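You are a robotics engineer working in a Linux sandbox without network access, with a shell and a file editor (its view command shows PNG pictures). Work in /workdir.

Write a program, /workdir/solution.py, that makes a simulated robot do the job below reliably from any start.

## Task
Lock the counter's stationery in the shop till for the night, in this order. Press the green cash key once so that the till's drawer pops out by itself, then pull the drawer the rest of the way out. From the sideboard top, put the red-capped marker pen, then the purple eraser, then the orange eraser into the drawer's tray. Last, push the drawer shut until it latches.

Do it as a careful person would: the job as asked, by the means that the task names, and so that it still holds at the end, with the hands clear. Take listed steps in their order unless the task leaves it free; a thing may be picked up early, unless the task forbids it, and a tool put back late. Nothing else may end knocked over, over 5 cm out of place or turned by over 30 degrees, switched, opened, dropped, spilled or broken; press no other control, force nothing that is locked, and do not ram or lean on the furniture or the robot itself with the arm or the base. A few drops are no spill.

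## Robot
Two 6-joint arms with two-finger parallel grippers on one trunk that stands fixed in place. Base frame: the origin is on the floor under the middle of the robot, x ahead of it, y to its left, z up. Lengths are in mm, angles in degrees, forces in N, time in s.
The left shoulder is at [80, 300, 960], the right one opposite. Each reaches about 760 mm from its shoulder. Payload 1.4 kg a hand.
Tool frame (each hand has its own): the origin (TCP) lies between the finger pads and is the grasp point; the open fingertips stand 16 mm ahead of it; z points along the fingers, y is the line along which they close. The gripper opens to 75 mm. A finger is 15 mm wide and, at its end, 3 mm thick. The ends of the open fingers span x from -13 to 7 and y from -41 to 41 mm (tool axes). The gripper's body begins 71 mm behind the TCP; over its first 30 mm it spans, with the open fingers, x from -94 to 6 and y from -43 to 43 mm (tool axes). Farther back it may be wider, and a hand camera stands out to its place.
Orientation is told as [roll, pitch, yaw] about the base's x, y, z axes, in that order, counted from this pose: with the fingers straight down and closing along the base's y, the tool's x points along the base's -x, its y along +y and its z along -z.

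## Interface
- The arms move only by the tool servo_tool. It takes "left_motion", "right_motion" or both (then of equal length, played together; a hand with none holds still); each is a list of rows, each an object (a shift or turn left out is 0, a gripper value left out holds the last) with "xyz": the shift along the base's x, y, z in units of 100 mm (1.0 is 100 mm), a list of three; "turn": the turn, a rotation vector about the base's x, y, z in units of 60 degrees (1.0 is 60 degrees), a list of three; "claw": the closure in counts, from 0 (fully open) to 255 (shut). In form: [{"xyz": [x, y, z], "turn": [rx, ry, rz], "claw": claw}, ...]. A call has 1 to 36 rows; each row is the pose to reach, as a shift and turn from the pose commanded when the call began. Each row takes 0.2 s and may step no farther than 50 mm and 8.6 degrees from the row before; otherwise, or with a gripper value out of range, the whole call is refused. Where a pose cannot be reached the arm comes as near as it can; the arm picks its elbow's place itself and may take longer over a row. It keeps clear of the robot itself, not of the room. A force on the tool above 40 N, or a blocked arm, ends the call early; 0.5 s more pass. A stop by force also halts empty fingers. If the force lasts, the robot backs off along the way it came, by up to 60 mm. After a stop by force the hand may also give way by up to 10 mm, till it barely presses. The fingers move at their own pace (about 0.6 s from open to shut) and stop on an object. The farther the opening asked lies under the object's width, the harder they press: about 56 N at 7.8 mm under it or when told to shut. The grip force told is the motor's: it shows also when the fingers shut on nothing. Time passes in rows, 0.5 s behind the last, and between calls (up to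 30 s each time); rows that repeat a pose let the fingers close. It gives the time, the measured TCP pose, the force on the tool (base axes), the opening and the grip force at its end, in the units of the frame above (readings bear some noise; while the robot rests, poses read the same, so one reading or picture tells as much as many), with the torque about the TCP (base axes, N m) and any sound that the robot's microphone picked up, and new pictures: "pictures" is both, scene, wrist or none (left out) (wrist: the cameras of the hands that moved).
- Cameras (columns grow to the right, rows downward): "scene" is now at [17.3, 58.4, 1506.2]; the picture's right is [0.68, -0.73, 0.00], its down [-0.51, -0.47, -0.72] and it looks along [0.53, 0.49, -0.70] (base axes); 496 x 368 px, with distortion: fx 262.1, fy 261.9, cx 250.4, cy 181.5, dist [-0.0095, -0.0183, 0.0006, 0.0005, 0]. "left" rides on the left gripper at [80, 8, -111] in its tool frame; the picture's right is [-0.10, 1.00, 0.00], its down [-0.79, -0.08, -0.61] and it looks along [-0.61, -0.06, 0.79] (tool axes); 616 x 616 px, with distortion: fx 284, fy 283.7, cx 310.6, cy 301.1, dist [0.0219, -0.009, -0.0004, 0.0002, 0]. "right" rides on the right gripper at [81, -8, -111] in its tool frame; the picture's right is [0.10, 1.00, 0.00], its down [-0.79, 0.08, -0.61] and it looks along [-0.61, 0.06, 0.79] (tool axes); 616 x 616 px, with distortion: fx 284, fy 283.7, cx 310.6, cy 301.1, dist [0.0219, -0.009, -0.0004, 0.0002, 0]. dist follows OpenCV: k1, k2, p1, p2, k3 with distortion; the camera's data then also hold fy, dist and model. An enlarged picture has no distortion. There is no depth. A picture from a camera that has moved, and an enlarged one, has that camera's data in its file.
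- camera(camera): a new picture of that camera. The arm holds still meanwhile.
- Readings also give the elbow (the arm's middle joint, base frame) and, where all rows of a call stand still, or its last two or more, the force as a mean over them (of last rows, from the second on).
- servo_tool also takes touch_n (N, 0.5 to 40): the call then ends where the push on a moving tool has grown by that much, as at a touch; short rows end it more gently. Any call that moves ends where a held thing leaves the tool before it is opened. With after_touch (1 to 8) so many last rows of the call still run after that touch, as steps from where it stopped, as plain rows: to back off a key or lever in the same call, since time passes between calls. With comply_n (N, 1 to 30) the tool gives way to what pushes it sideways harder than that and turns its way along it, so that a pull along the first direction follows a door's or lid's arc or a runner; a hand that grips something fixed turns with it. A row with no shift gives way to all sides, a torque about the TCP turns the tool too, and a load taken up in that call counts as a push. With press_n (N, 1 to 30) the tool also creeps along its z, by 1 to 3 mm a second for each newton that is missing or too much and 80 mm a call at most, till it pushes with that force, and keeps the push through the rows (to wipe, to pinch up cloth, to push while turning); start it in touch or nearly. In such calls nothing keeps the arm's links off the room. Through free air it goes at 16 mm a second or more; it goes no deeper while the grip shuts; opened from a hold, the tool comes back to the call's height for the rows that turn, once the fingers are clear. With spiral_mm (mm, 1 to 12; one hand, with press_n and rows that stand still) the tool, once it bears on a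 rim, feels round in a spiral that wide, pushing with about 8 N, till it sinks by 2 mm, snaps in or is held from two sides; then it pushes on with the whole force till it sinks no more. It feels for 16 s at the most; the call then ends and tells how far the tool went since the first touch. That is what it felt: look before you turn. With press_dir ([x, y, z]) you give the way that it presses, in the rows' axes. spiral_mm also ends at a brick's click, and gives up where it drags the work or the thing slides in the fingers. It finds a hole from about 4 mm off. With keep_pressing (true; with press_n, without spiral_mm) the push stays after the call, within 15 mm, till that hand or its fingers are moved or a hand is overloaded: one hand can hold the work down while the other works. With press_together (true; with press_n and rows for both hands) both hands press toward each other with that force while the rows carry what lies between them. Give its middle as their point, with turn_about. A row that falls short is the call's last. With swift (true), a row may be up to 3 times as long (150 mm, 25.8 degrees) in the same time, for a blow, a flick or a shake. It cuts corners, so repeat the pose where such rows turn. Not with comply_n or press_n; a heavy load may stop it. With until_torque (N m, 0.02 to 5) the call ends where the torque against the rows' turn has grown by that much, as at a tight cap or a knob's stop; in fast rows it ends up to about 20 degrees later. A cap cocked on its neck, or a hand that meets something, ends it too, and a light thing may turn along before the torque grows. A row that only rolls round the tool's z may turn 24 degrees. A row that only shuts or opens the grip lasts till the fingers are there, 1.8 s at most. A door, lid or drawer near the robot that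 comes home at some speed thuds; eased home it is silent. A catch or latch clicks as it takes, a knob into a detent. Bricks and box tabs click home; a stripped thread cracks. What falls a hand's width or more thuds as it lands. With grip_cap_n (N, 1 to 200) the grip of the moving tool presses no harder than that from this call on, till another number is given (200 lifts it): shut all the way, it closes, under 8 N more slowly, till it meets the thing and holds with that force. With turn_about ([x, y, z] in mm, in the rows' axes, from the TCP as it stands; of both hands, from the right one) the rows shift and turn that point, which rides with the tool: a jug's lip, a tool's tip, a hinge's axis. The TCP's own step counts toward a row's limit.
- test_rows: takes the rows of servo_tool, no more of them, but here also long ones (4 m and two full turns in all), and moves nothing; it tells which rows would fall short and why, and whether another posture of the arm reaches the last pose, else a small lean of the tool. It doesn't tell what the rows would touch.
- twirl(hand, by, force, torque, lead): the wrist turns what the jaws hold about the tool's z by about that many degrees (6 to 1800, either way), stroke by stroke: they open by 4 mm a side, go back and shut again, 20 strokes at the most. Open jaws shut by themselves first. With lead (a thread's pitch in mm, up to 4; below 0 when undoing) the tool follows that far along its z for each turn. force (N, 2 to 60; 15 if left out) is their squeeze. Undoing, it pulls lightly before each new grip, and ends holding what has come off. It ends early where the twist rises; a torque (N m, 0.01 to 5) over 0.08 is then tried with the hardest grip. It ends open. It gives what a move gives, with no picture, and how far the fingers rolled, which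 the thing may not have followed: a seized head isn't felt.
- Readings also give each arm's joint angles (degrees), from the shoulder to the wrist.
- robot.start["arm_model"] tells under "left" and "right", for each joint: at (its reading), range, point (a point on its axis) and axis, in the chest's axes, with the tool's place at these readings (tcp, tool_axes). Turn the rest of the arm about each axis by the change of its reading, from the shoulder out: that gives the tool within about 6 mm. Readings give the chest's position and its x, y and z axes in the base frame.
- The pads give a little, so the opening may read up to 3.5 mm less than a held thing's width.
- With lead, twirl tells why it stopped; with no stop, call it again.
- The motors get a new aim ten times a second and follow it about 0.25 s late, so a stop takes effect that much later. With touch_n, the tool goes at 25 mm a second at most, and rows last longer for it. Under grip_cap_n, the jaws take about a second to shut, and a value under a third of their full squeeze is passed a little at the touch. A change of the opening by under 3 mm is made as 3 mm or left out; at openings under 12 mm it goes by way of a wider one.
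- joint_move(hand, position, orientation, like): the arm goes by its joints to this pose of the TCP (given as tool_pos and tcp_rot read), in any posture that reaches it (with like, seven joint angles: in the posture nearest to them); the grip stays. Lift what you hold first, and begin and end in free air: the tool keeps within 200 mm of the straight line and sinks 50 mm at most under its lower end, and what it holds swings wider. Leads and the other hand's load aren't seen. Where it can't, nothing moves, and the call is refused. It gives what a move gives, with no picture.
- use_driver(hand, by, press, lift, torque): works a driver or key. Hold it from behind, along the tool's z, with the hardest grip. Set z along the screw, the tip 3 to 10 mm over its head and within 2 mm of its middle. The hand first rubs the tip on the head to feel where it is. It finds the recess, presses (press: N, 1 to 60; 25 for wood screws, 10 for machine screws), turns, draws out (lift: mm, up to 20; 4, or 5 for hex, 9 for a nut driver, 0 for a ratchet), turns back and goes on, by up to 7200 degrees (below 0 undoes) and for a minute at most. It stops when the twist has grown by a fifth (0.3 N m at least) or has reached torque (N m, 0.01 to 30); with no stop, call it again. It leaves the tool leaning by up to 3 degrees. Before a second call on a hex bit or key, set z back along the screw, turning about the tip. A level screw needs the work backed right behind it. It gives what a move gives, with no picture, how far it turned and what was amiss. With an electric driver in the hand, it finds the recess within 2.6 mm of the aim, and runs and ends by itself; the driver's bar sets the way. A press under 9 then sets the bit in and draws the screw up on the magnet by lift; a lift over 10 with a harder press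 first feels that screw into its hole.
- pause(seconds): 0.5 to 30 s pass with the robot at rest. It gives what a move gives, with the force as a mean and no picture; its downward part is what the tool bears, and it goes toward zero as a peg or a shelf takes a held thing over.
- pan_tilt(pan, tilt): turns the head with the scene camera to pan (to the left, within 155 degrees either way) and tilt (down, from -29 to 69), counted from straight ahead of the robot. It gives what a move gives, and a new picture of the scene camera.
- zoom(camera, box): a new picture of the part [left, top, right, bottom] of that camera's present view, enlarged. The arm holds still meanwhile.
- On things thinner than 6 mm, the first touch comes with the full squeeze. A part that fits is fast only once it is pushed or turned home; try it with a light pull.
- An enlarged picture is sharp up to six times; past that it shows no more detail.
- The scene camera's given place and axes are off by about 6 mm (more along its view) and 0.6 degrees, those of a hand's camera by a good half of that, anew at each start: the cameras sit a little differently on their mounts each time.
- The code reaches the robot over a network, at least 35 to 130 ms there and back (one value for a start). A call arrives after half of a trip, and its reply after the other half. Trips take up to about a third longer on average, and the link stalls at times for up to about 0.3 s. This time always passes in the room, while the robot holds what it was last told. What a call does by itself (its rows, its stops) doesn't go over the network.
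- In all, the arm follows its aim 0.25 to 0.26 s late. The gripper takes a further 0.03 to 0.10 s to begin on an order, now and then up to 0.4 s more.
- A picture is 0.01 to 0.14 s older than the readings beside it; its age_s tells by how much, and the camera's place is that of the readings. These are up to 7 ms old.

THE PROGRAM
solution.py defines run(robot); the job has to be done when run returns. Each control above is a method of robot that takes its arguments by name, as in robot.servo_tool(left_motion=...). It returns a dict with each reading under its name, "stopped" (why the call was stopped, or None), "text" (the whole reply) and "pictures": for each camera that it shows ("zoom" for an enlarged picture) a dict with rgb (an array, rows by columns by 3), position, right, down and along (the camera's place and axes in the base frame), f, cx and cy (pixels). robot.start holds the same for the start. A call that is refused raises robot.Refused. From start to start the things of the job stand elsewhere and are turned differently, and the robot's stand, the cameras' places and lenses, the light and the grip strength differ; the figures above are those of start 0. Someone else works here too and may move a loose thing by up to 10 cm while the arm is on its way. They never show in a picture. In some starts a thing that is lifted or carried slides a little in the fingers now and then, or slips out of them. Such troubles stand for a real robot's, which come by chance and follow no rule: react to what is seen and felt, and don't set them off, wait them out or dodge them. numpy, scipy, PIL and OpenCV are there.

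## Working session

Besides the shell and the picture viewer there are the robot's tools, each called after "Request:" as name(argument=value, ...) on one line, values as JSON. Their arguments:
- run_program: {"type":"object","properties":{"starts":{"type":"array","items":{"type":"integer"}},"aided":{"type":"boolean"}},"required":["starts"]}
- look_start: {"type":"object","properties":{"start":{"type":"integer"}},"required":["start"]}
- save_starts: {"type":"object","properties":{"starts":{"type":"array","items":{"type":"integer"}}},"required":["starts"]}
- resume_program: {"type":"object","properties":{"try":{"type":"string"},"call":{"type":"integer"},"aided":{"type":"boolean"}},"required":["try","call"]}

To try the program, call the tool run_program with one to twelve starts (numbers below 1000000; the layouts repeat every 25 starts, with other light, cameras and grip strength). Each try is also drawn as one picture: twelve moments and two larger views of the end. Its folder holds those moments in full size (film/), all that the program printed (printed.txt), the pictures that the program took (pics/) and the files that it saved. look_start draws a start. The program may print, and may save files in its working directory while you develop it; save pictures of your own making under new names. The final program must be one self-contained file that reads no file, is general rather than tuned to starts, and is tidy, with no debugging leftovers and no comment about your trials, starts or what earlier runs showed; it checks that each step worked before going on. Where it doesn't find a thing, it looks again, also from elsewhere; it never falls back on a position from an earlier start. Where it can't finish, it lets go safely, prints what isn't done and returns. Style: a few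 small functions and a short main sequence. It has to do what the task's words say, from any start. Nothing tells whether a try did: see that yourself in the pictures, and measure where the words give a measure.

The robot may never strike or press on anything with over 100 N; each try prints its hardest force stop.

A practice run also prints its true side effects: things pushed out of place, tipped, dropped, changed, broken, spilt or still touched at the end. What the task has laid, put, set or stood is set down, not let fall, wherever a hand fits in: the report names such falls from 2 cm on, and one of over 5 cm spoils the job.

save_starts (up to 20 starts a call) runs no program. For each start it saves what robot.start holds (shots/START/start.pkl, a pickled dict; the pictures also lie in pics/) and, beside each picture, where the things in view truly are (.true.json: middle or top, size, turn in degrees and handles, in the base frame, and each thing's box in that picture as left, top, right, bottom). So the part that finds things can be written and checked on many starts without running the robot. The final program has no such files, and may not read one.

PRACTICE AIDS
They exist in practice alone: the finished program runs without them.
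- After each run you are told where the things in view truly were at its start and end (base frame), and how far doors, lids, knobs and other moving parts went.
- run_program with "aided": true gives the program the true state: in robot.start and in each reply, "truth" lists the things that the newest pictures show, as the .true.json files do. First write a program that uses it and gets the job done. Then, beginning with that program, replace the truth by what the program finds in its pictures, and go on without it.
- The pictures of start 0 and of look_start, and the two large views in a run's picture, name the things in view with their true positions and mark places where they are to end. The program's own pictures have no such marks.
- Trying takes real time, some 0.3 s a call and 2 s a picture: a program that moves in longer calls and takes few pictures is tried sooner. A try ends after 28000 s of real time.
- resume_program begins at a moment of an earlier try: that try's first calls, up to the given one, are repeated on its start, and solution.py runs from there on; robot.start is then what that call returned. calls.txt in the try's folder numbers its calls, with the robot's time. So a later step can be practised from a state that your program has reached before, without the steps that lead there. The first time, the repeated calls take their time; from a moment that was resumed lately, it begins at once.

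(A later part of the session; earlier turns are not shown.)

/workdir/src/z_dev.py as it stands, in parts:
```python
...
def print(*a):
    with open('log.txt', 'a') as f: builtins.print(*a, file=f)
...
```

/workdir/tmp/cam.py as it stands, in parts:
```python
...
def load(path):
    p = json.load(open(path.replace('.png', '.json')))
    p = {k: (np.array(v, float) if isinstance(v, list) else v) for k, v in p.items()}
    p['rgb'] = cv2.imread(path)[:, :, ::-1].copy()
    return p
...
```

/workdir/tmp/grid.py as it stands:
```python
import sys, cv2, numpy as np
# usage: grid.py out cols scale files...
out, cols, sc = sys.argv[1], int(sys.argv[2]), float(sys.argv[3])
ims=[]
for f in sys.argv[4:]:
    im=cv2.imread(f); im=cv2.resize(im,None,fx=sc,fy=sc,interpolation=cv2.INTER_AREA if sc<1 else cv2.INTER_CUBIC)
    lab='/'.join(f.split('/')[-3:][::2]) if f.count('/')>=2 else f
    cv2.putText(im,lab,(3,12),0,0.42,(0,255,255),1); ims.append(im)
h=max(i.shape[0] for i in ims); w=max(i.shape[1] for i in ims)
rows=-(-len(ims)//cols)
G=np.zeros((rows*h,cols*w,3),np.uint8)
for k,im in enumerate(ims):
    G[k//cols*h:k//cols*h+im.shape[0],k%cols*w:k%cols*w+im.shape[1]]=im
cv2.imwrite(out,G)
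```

```bash
cd /workdir
awk '$2>150' runs/007_start8/joints.txt; python3 - <<'E'
import pickle,numpy as np
s=pickle.load(open('/workdir/shots/8/start.pkl','rb'))
for j in s['arm_model']['right']['joints'] if isinstance(s['arm_model']['right'],dict) and 'joints' in s['arm_model']['right'] else [s['arm_model']['right']]: print(j)
print(s['text'][:1500])
E
cat tmp/plantest.py tmp/lib.py tmp/layouts.py tmp/fitkeys.py
```

```text
right 151.4 -46.1 13.18 74.46 60.23 8.55 -1.34 -45.89 14.21 73.16 60.56 9.0 -1.63
right 154.0 -85.0 -10.0 90.0 80.0 -0.0 0.0 -84.36 -9.84 89.83 79.62 0.58 0.23
right 157.8 -42.75 -32.4 151.2 16.66 -38.56 -32.35 -43.78 -31.67 150.49 17.17 -38.8 -32.65
right 159.0 -42.75 -20.68 163.67 -7.52 -38.56 -32.35 -43.01 -23.53 161.24 -2.69 -38.72 -32.38
right 159.7 -42.54 -17.94 165.64 -12.06 -38.43 -32.27 -43.0 -23.5 161.26 -2.72 -38.74 -32.33
right 162.7 -21.4 15.38 136.04 -24.11 -22.47 -16.07 -22.13 11.38 135.26 -15.73 -22.44 -16.17
right 163.4 -21.24 16.15 134.46 -23.35 -22.34 -15.96 -21.76 12.24 133.77 -14.36 -22.02 -15.94
right 164.2 -21.11 16.85 132.81 -22.43 -22.23 -15.87 -21.6 13.08 132.28 -13.44 -21.84 -15.86
right 164.9 -20.88 17.57 131.23 -21.62 -22.05 -15.72 -21.48 13.94 130.76 -12.52 -21.64 -15.68
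right 165.7 -20.52 18.3 129.74 -20.95 -21.77 -15.49 -21.25 14.87 129.25 -11.69 -21.41 -15.54
right 166.4 -20.12 19.02 128.28 -20.31 -21.44 -15.23 -20.81 15.61 127.85 -10.81 -21.13 -15.26
right 167.2 -19.81 19.85 126.77 -19.7 -21.2 -15.03 -20.48 16.57 126.34 -10.04 -20.83 -15.05
right 168.3 -23.73 9.87 140.17 -22.13 -24.31 -17.61 -23.42 6.93 137.35 -16.04 -23.78 -17.07
right 171.6 -85.0 -10.0 90.0 80.0 -0.0 0.0 -83.81 -6.49 82.15 84.85 0.26 0.46
{'at': [-57.17, 25.69, 0.0, 95.51, 58.84, 90.63, -57.12], 'range': [[-148.0, 173.0], [-88.0, 118.0], [0.0, 0.0], [2.0, 175.0], [-88.0, 88.0], [2.0, 178.0], [-118.0, 118.0]], 'point': [[60.0, -300.0, -40.9], [70.9, -316.8, 0.0], [70.9, -316.8, 0.0], [132.9, -413.0, 237.9], [263.4, -615.2, 162.3], [284.8, -648.3, 88.3], [263.0, -615.3, 53.0]], 'axis': [[0.0, 0.0, 1.0], [0.8402, 0.5422, 0.0], [0.0, 0.0, 0.0], [0.8402, 0.5422, 0.0], [0.8402, 0.5422, 0.0], [-0.5422, 0.8402, 0.0006], [-0.0095, -0.0054, -0.9999]], 'slides': [False, False, False, False, False, False, False], 'tcp': [217.8, -616.0, -77.6], 'tool_axes': [[-1.0, 0.0008, 0.0095], [0.0007, 1.0, -0.0054], [-0.0095, -0.0054, -0.9999]]}
t: 0.0
left_tool_pos: [396.6, 300.3, 885.6]
left_tcp_rot: [0.4, 0.1, -0.5]
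left_ft_force: [0.0, 0.3, 0.3]
left_torque: [0.01, -0.01, -0.03]
left_gripper_width: 75.0
left_grasp_force: 0.1
left_joint angles: [0.2, 26.7, 0.0, 93.1, 60.2, 90.4, -0.3]
left_elbow: [198.9, 299.9, 1196.0]
right_tool_pos: [217.7, -616.2, 882.4]
right_tcp_rot: [-0.3, 0.5, 0.0]
right_ft_force: [0.1, -0.7, -0.5]
right_torque: [-0.03, 0.0, 0.0]
right_gripper_width: 75.0
right_grasp_force: 0.0
right_joint angles: [-57.2, 25.7, 0.0, 95.5, 58.8, 90.6, -57.1]
right_elbow: [133.1, -412.9, 1198.2]
chest position: [-0.1, 0.1, 960.1]
chest axes: [[1.0, 0.0, 0.0], [0.0, 1.0, 0.0], [0.0, 0.0, 1.0]]
head pan, tilt: [-10.6, 54.1]
import sys,time; sys.path.insert(0,'/workdir/tmp')
exec(''.join(open(f'/workdir/src/{n}.py').read() for n in('a_head','b_kin','c_world')))
from layouts import layout
np.set_printoptions(suppress=True,precision=0,linewidth=200)
def world(s):
    o,A,th=layout(s); c=Counter(o,np.degrees(np.arctan2(A[1,0],A[0,0])))
    c.clutter=[c.box((16,184),(265,515),(0,95)),c.box((-10,16),(378,402),(20,52),12),c.box((-132,-108),(348,372),(0,2),4)]
    k=1
    for t in th:
        if t['name']=='eraser': T=THINGS[k]; k+=1
        else: T=THINGS[0]
        c.things[T]=Box(np.array(t['centre']),np.array(T.size)/2,t['yaw'],10)
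    return c
if __name__=='__main__':
  q=np.array([20,30,70,40,25,60.]); print(inverse('left',*forward('left',q)))
  for s in map(int,sys.argv[2:]) if sys.argv[2:] else range(25):
    c=world(s); t0=time.time()
    if sys.argv[1]=='till':
        a,pa=plan_press(c); c.drawer=102; b,_=plan_pull(c,40); c.drawer=150; d,_=plan_push(c)
        print(s,*[f'| {p.hand[0]} {p.cost:.1f} {p.values}' for p in(a,b,d)],inverse(a.hand,*pa)[1].round(),f'{time.time()-t0:.1f}s')
    else:
        c.drawer=150
        for T in THINGS:
            if T not in c.things: continue
            t0=time.time(); p=plan_carry(c,T,tray_site(c)); g=grasp_on(c.things[T],*p.values[:5]); v=p.values.copy(); v[3]*=10
            print(s,T.name[:3],p.hand[0],f'{p.cost:.1f} take {taking_cost(p.hand,c.things[T],g,c.everything(T)):.1f} w{g.width:.0f} skew {wrap(v[0]-c.things[T].yaw,90):.0f}',v,f'{time.time()-t0:.1f}s')
            c.things[T]=Box(c.at(*p.values[5:7],TRAY_FLOOR+T.size[2]/2),np.array(T.size)/2,p.values[7]+90*(g.width>50),10)
import numpy as np
from scipy.spatial.transform import Rotation as Rot
DOWN = np.diag([-1.0, 1.0, -1.0])
UPPER, FORE, BEND, WRIST, HAND, CRANK = 264.0, 252.3, 13.76, 73.9, 166.4, 43.9
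SIDE = {'left': 1, 'right': -1}
def rot(axis, deg):
    return Rot.from_rotvec(np.radians(deg) * np.array(axis, float)).as_matrix()
X, Y, Z = np.eye(3)
def fk(hand, q):
    """q: heading, shoulder, elbow, pitch, yaw, roll"""
    R = rot(Z, q[0]); p = np.array([60, 300 * SIDE[hand], 960.0]) + 20 * R[:, 0]
    R = R @ rot(Y, q[1]); e = p + UPPER * R[:, 2]
    R = R @ rot(Y, q[2]); w = e + FORE * (R @ rot(Y, -BEND))[:, 2]
    R = R @ rot(Y, q[3]); w6 = w + WRIST * R[:, 2]
    R = R @ rot(X, q[4]) @ rot(Z, q[5])
    return w6 + HAND * R[:, 2] + CRANK * R[:, 0], R
def ik(hand, p, R):
    p = np.asarray(p, float); R = np.asarray(R)
    z, x = R[..., 2], R[..., 0]
    w = p - HAND * z - CRANK * x - [60, 300 * SIDE[hand], 960]
    h = np.arctan2(w[..., 1], w[..., 0]); c, s = np.cos(h), np.sin(h)
    zr, zt = c * z[..., 0] + s * z[..., 1], -s * z[..., 0] + c * z[..., 1]
    pitch = np.arctan2(zr, z[..., 2]) % (2 * np.pi); yaw = -np.arcsin(np.clip(zt, -1, 1))
    ax = np.stack([np.cos(pitch) * c, np.cos(pitch) * s, -np.sin(pitch)], -1)
    roll = np.arctan2(-(R[..., 1] * ax).sum(-1), (x * ax).sum(-1))
    r, up = np.hypot(w[..., 0], w[..., 1]) - 20 - WRIST * np.sin(pitch), w[..., 2] - WRIST * np.cos(pitch)
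    d = np.hypot(r, up)
    k = (d * d - UPPER ** 2 - FORE ** 2) / (2 * UPPER * FORE)
    el = np.arccos(np.clip(k, -1, 1))
    sh = np.arctan2(r, up) - np.arctan2(FORE * np.sin(el), UPPER + FORE * np.cos(el))
    q = np.degrees(np.stack([h, sh, el, pitch - sh - el, yaw, roll], -1))
    q[..., 2] += BEND; q[..., 3] -= BEND
    return q, UPPER + FORE - d
def pose(r, hand):
    return np.array(r[hand + '_tool_pos']), Rot.from_euler('xyz', r[hand + '_tcp_rot'], degrees=True).as_matrix() @ DOWN
def tool_axes(heading, tilt, roll=0):
    return rot(Z, heading) @ rot(Y, -tilt) @ DOWN @ rot(Z, roll)
def proj(p, P):
    d = np.array(P, float) - p['position']
    return np.array([p['cx'] + p['f'] * d @ p['right'] / (d @ p['along']), p['cy'] + p['f'] * d @ p['down'] / (d @ p['along'])])
class Arm:
    def __init__(s, robot, hand):
        s.robot, s.hand, s.r = robot, hand, robot.start
        s.cp, s.cR = pose(robot.start, hand)
    @property
    def p(s): return pose(s.r, s.hand)[0]
    @property
    def R(s): return pose(s.r, s.hand)[1]
    def play(s, poses, claw=None, tag='', **kw):
        while poses:
            part, poses = poses[:36], poses[36:]
            rows = [{'xyz': list((p - s.cp) / 100), 'turn': list(Rot.from_matrix(R @ s.cR.T).as_rotvec(degrees=True) / 60)} for p, R in part]
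            if claw is not None: rows[0]['claw'] = claw
            s.r = s.robot.servo_tool(**{s.hand + '_motion': rows}, **kw)
            s.cp, s.cR = part[-1]
            h = s.hand
            print(tag, 't', s.r['t'], 'cmd', s.cp.round(1), 'err', (s.p - s.cp).round(1), Rot.from_matrix(s.R @ s.cR.T).as_rotvec(degrees=True).round(1), 'F', s.r[h + '_ft_force'], 'w', s.r[h + '_gripper_width'], s.r[h + '_grasp_force'], 'stop', s.r['stopped'],
                  {k: v for k, v in s.r.items() if k not in ('text', 'pictures', 'truth', 'stopped', 't') and not k.startswith(('left_', 'right_', 'chest', 'head', 'left joints', 'right joints'))})
            if s.r['stopped']:
                s.cp, s.cR = s.p, s.R
                break
        return s.r
    def line(s, p, R=None, step=25, hold=0, **kw):
        R = s.cR if R is None else R
        p = np.array(p, float)
        rv = Rot.from_matrix(R @ s.cR.T).as_rotvec()
        n = int(max(np.linalg.norm(p - s.cp) / step, np.degrees(np.linalg.norm(rv)) / 6)) + 1
        return s.play([(s.cp + (p - s.cp) * t, Rot.from_rotvec(rv * t).as_matrix() @ s.cR) for t in list(np.linspace(0, 1, n + 1)[1:]) + [1] * hold], **kw)
    def swing(s, p, R, **kw):
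        q0, q1 = ik(s.hand, s.cp, s.cR)[0], ik(s.hand, p, R)
        print('swing to q', q1[0].round(0), q1[1].round(0)); q1 = q1[0]
        n = int(np.abs(q1 - q0).sum() / 8) + 2
        return s.play([fk(s.hand, q0 + (q1 - q0) * t) for t in np.linspace(0, 1, n + 1)[1:]], **kw)
def true(r, name): return [t for t in r['truth'] if t['name'] == name]
def zoom_at(robot, p, P, h):
    c = proj(p, P)
    return robot.zoom(camera='scene', box=[int(c[0] - h * 4 / 3), int(c[1] - h), int(c[0] + h * 4 / 3), int(c[1] + h)])
import json, glob, numpy as np
def layout(s):
    T=[]
    for f in glob.glob(f'/workdir/shots/{s}/pics/*.true.json'): T+=json.load(open(f))['things']
    k=[t for t in T if t['name']=='cash till key'][0]; d=[t for t in T if t['name']=='till drawer'][0]
    u=-np.array(d['axis']); u/=np.linalg.norm(u); v=np.array([-u[1],u[0],0])
    o=np.array(k['centre'])+70*u+112*v; o[2]=800
    things={tuple(t['centre']):t for t in T if t['name'] in('eraser','marker pen')}
    return o,np.c_[u,v,[0,0,1]],list(things.values())
if __name__=='__main__':
    for s in range(25):
        o,A,th=layout(s); out=[]
        for t in th:
            c=np.array(t['centre']); l=A.T@(c-o); d=c[:2]-[60,300]
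            rel=(t['yaw']-np.degrees(np.arctan2(d[1],d[0]))+90)%180-90
            out.append(f"{t['name'][0]} u{l[0]:.0f} v{l[1]:.0f} r{np.hypot(*d):.0f} a{rel:.0f}")
        k=o+A@[-70,-112,0]
        print(s,'key L%.0f R%.0f |'%(np.hypot(*(k[:2]-[60,300])),np.hypot(*(k[:2]-[60,-300]))),' | '.join(out))
import sys; sys.path.insert(0,'/workdir/tmp')
from cam import *
import itertools
DIRS=np.array([[np.cos(a),np.sin(a)] for a in np.radians(np.arange(0,360,15))])
def rbox(c,size,r):
    s=np.array(list(itertools.product((-1,1),repeat=3)))
    d=np.array([v for v in itertools.product((0,1),repeat=3) if any(v)],float); d/=np.linalg.norm(d,axis=1)[:,None]
    return (np.array(c)+s[:,None]*(np.array(size)/2-r+r*d[None])).reshape(-1,3)
def blobs(p,h0,h1,s0,v0=30):
    hsv=cv2.cvtColor(cv2.GaussianBlur(p['rgb'],(0,0),.7),cv2.COLOR_RGB2HSV)
    m=((hsv[...,0]>=h0)&(hsv[...,0]<=h1)&(hsv[...,1]>=s0)&(hsv[...,2]>=v0)).astype(np.uint8)
    m=cv2.morphologyEx(m,cv2.MORPH_OPEN,np.ones((3,3)))
    return [c[:,0].astype(float) for c in cv2.findContours(m,cv2.RETR_EXTERNAL,cv2.CHAIN_APPROX_NONE)[0] if cv2.contourArea(c)>100]
def near(bl,u): return min(bl,key=lambda c:np.linalg.norm(c.mean(0)-u))
def about(p,x,c):
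    R=Rot.from_rotvec(np.radians(x[3:])).as_matrix()
    return {**p,'position':c+R@(p['position']-c)+x[:3],**{k:R@p[k] for k in('right','down','along')}}
def tcp_of(p,hand):
    s=1 if hand=='left' else -1
    A=np.array([[-.097*s,.995,0],[-.787,-.077*s,-.612],[-.609,-.06*s,.791]])
    R=axes(p).T@A
    return p['position']-R@[80.5,8.3*s,-111],R
def fit_hand(p,hand,o,A):
    c,R=tcp_of(p,hand)
    M=[o+rbox([-70,v,134],[40,40,8],2)@A.T for v in(-112,-56)]
    g=near(blobs(p,40,90,50),project(p,M[0].mean(0)))
    a=near(blobs(p,12,28,170),project(p,M[1].mean(0))+g.mean(0)-project(p,M[0].mean(0)))
    H=[(b@DIRS.T).max(0)+.4 for b in(g,a)]
    f=lambda x:np.r_[np.concatenate([(project(about(p,x,c),m)@DIRS.T).max(0)-h for m,h in zip(M,H)])/1.,x[:3]/20,x[3:]/10]
    r=least_squares(f,np.zeros(6),loss='soft_l1')
    return r.x,np.std(r.fun[:-6]),R
if __name__=='__main__':
    np.set_printoptions(suppress=True,precision=1)
    for n in('003','004','016'):
        p=load(f'runs/004_start16/pics/{n}_right.png')
        print(fit_hand(p,'right',np.array([680,-120,800.]),np.eye(3))[:2])
```

```bash
cd /workdir; python3 tmp/grid.py tmp/a.png 4 0.8 $(for r in 007_start14 007_start12 007_start22 007_start9; do ls runs/$r/pics/006_scene.png runs/$r/pics/00[789]_zoom.png; done)
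```

```text
(no output)
```

View /workdir/tmp/a.png

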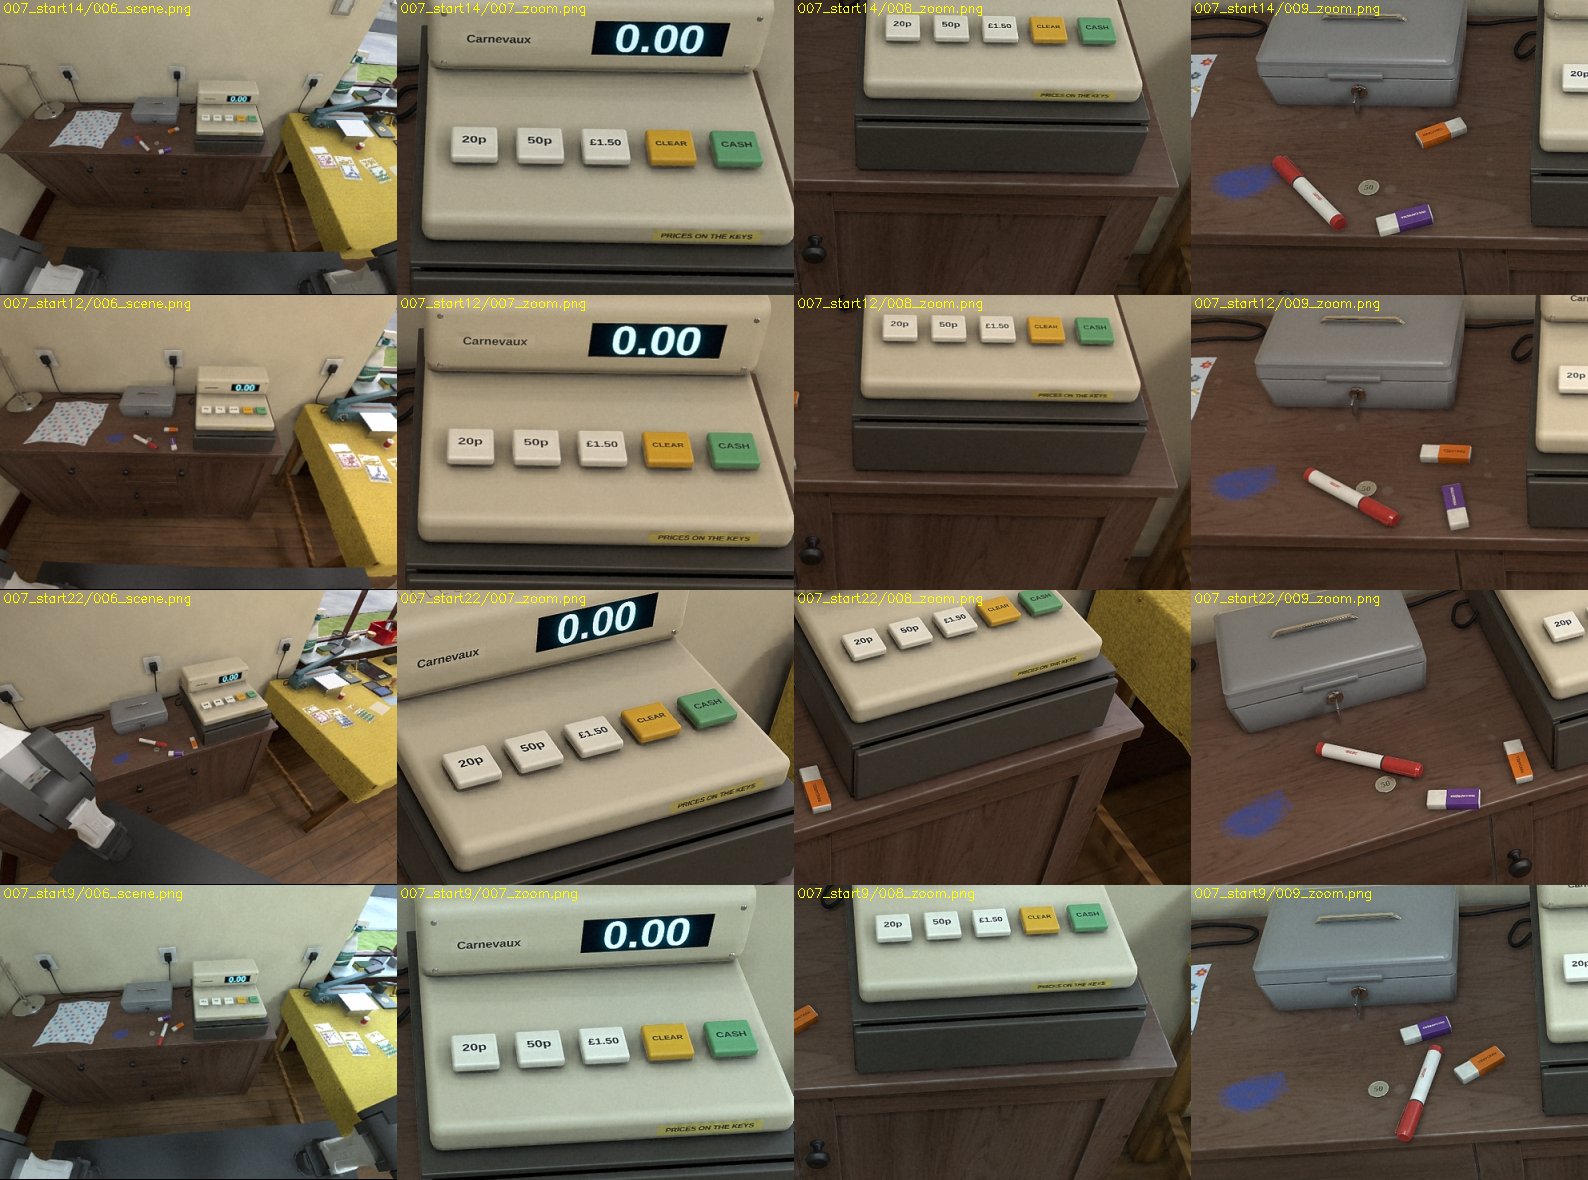

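```bash
cd /workdir && cat > tmp/col.py <<'E'
import cv2,numpy as np,glob,sys
def stats(f):
    im=cv2.GaussianBlur(cv2.imread(f),(0,0),1); hsv=cv2.cvtColor(im.astype(np.float32)/255,cv2.COLOR_BGR2HSV); h,s,v=hsv.transpose(2,0,1)
    out=[]
    for name,m in dict(red=((h<12)|(h>340))&(s>.6)&(v>.25),ora=(h>=14)&(h<34)&(s>.75)&(v>.4),amb=(h>=34)&(h<56)&(s>.72)&(v>.4),gre=(h>80)&(h<170)&(s>.3)&(v>.3),pur=(h>250)&(h<300)&(s>.4),blu=(h>205)&(h<=250)&(s>.3)).items():
        m=cv2.erode(m.astype(np.uint8),np.ones((3,3)))>0
        out.append(f'{name} {np.median((h[m]+20)%360-20):3.0f} {np.median(s[m]):.2f} {np.median(v[m]):.2f}' if m.sum()>60 else ' '*17)
    m=(v>np.percentile(v,99))
    print(f[5:18].ljust(13),f[-13:-4],*out,'top',np.median(im[m],0)[::-1].astype(int),'med',np.median(hsv.reshape(-1,3),0).round(2))
for f in sys.argv[1:]: stats(f)
E
python3 tmp/col.py runs/00[67]*/pics/00[79]_zoom.png; for r in runs/00[67]*; do ls $r/pics/*_left.png $r/pics/*_right.png | grep -v 000_ | sort | sed -n 3p; done | xargs python3 tmp/col.py; python3 - <<'E'
import cv2,numpy as np
a=cv2.imread('/workdir/runs/007_start9/pics/009_zoom.png')[150:330,200:420]
b=cv2.imread('/workdir/runs/007_start14/pics/009_zoom.png')[130:310,90:360]
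cv2.imwrite('/workdir/tmp/a.png',cv2.resize(np.hstack([a,b]),None,fx=3,fy=3,interpolation=cv2.INTER_CUBIC))
E
```

```text
006_start4/pi /007_zoom                                     amb  41 0.76 0.80 gre 126 0.34 0.60                   blu 210 0.85 0.07 top [228 245 246] med [38.46  0.23  0.59]
006_start4/pi /009_zoom red   3 0.70 0.65 ora  24 0.83 0.81                                     pur 276 0.50 0.46 blu 239 0.40 0.49 top [237 229 215] med [22.86  0.4   0.35]
007_start11/p /007_zoom                                     amb  43 0.75 0.72 gre 131 0.36 0.56                   blu 212 0.87 0.06 top [204 236 240] med [46.    0.18  0.57]
007_start11/p /009_zoom red   4 0.71 0.55 ora  25 0.83 0.64                                     pur 271 0.51 0.42 blu 235 0.43 0.44 top [220 218 202] med [24.44  0.36  0.31]
007_start12/p /007_zoom                                     amb  40 0.77 0.77 gre 121 0.34 0.57                   blu 210 0.85 0.06 top [221 246 246] med [38.18  0.25  0.62]
007_start12/p /009_zoom red   5 0.73 0.60 ora  24 0.83 0.71                                     pur 279 0.47 0.43 blu 239 0.38 0.44 top [227 211 188] med [23.64  0.42  0.33]
007_start14/p /007_zoom                                     amb  43 0.75 0.74 gre 131 0.36 0.57                   blu 210 0.87 0.06 top [208 234 240] med [45.52  0.18  0.58]
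007_start14/p /009_zoom red   4 0.71 0.57 ora  25 0.83 0.70                                     pur 271 0.50 0.47 blu 236 0.43 0.45 top [213 208 195] med [24.44  0.37  0.31]
007_start22/p /007_zoom                                     amb  41 0.75 0.78 gre 125 0.33 0.58                   blu 210 0.87 0.06 top [218 233 235] med [40.    0.23  0.62]
007_start22/p /009_zoom red   4 0.72 0.61 ora  25 0.83 0.75                                     pur 275 0.50 0.50 blu 238 0.41 0.46 top [225 214 199] med [23.33  0.4   0.35]
007_start8/pi /007_zoom                                     amb  38 0.79 0.80 gre 111 0.34 0.57                   blu 210 0.82 0.06 top [229 238 234] med [34.12  0.31  0.65]
007_start8/pi /009_zoom red   4 0.75 0.62 ora  23 0.84 0.71                                     pur 285 0.47 0.46 blu 243 0.37 0.44 top [246 226 200] med [22.7   0.46  0.35]
007_start9/pi /007_zoom                                                       gre 142 0.42 0.66                   blu 210 0.90 0.08 top [218 244 245] med [88.    0.11  0.66]
007_start9/pi /009_zoom red   3 0.65 0.60 ora  27 0.78 0.70                                     pur 260 0.54 0.48 blu 230 0.48 0.51 top [214 230 228] med [30.    0.25  0.34]
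006_start4/pi /057_left red   6 0.67 0.55 ora  24 0.81 0.70                                     pur 272 0.47 0.61                   top [255 252 226] med [30.    0.23  0.36]
007_start11/p /060_left red   4 0.70 0.55                                                       pur 272 0.51 0.46 blu 240 0.34 0.30 top [194 190 182] med [29.14  0.34  0.29]
007_start12/p /058_left red   7 0.70 0.48 ora  22 0.80 0.60                                     pur 279 0.45 0.55                   top [242 229 216] med [32.73  0.28  0.46]
007_start14/p /055_left red   5 0.76 0.50 ora  25 0.77 0.88                                     pur 275 0.48 0.65 blu 240 0.33 0.64 top [254 250 240] med [32.73  0.24  0.49]
007_start22/p /059_left red   4 0.70 0.64                                                                         blu 236 0.37 0.37 top [218 219 206] med [40.    0.24  0.34]
007_start8/pi /055_left red   5 0.73 0.55 ora  26 0.81 0.66                                     pur 268 0.47 0.65 blu 232 0.34 0.40 top [-9223372036854775808 -9223372036854775808 -9223372036854775808] med [45.    0.24  0.42]
007_start9/pi /058_left red   5 0.71 0.60 ora  25 0.85 0.77                                     pur 282 0.46 0.22                   top [240 229 198] med [32.31  0.36  0.32]
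numpy/_core/fromnumeric.py:3860: RuntimeWarning: Mean of empty slice.
  return _methods._mean(a, axis=axis, dtype=dtype,
numpy/_core/_methods.py:136: RuntimeWarning: invalid value encountered in divide
  ret = um.true_divide(
/workdir/tmp/col.py:9: RuntimeWarning: invalid value encountered in cast
  print(f[5:18].ljust(13),f[-13:-4],*out,'top',np.median(im[m],0)[::-1].astype(int),'med',np.median(hsv.reshape(-1,3),0).round(2))
```

View /workdir/tmp/a.png

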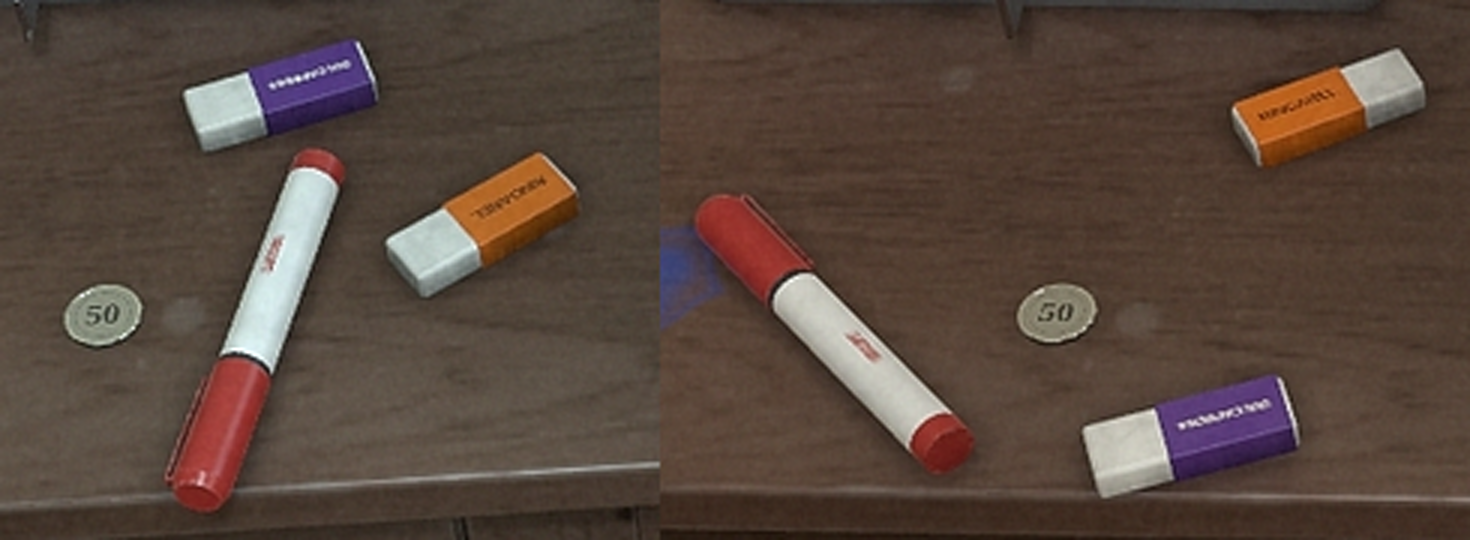

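```bash
cd /workdir && python3 tmp/grid.py tmp/a.png 4 0.8 $(for r in 007_start14 007_start8 007_start9; do ls runs/$r/pics/*_zoom.png | tail -4; done) $(ls runs/008_start11/pics/*_zoom.png | tail -4)
```

```text
(no output)
```

View /workdir/tmp/a.png

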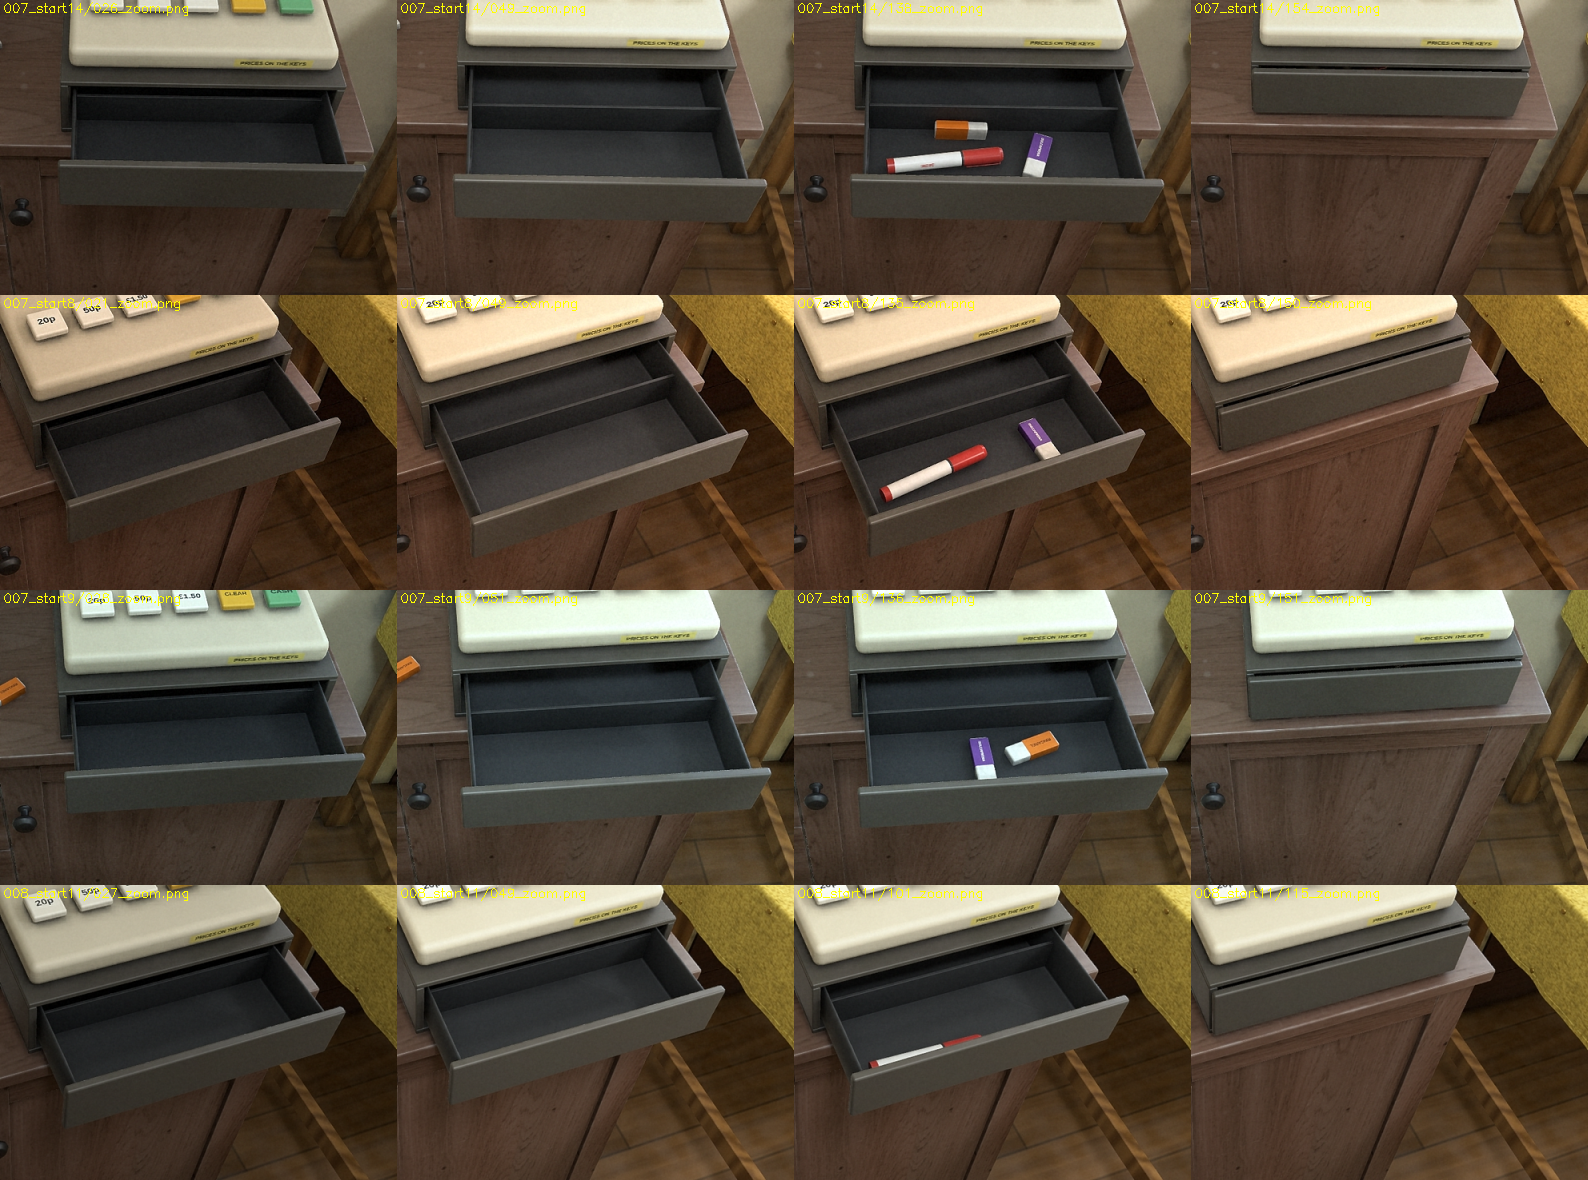

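```bash
cd /workdir && python3 tmp/grid.py tmp/a.png 3 0.8 runs/008_start11/pics/01?_left.png runs/008_start22/pics/01?_left.png runs/007_start14/pics/01?_[lr]*.png runs/007_start8/pics/01?_[lr]*.png runs/007_start9/pics/01?_[lr]*.png runs/008_start22/film/*01*.png; ls runs/008_start22/film
```

```text
00_0s.png
01_10s.png
02_26s.png
03_40s.png
04_58s.png
05_71s.png
06_92s.png
07_104s.png
08_124s.png
09_142s.png
10_172s.png
11_189s.png
```

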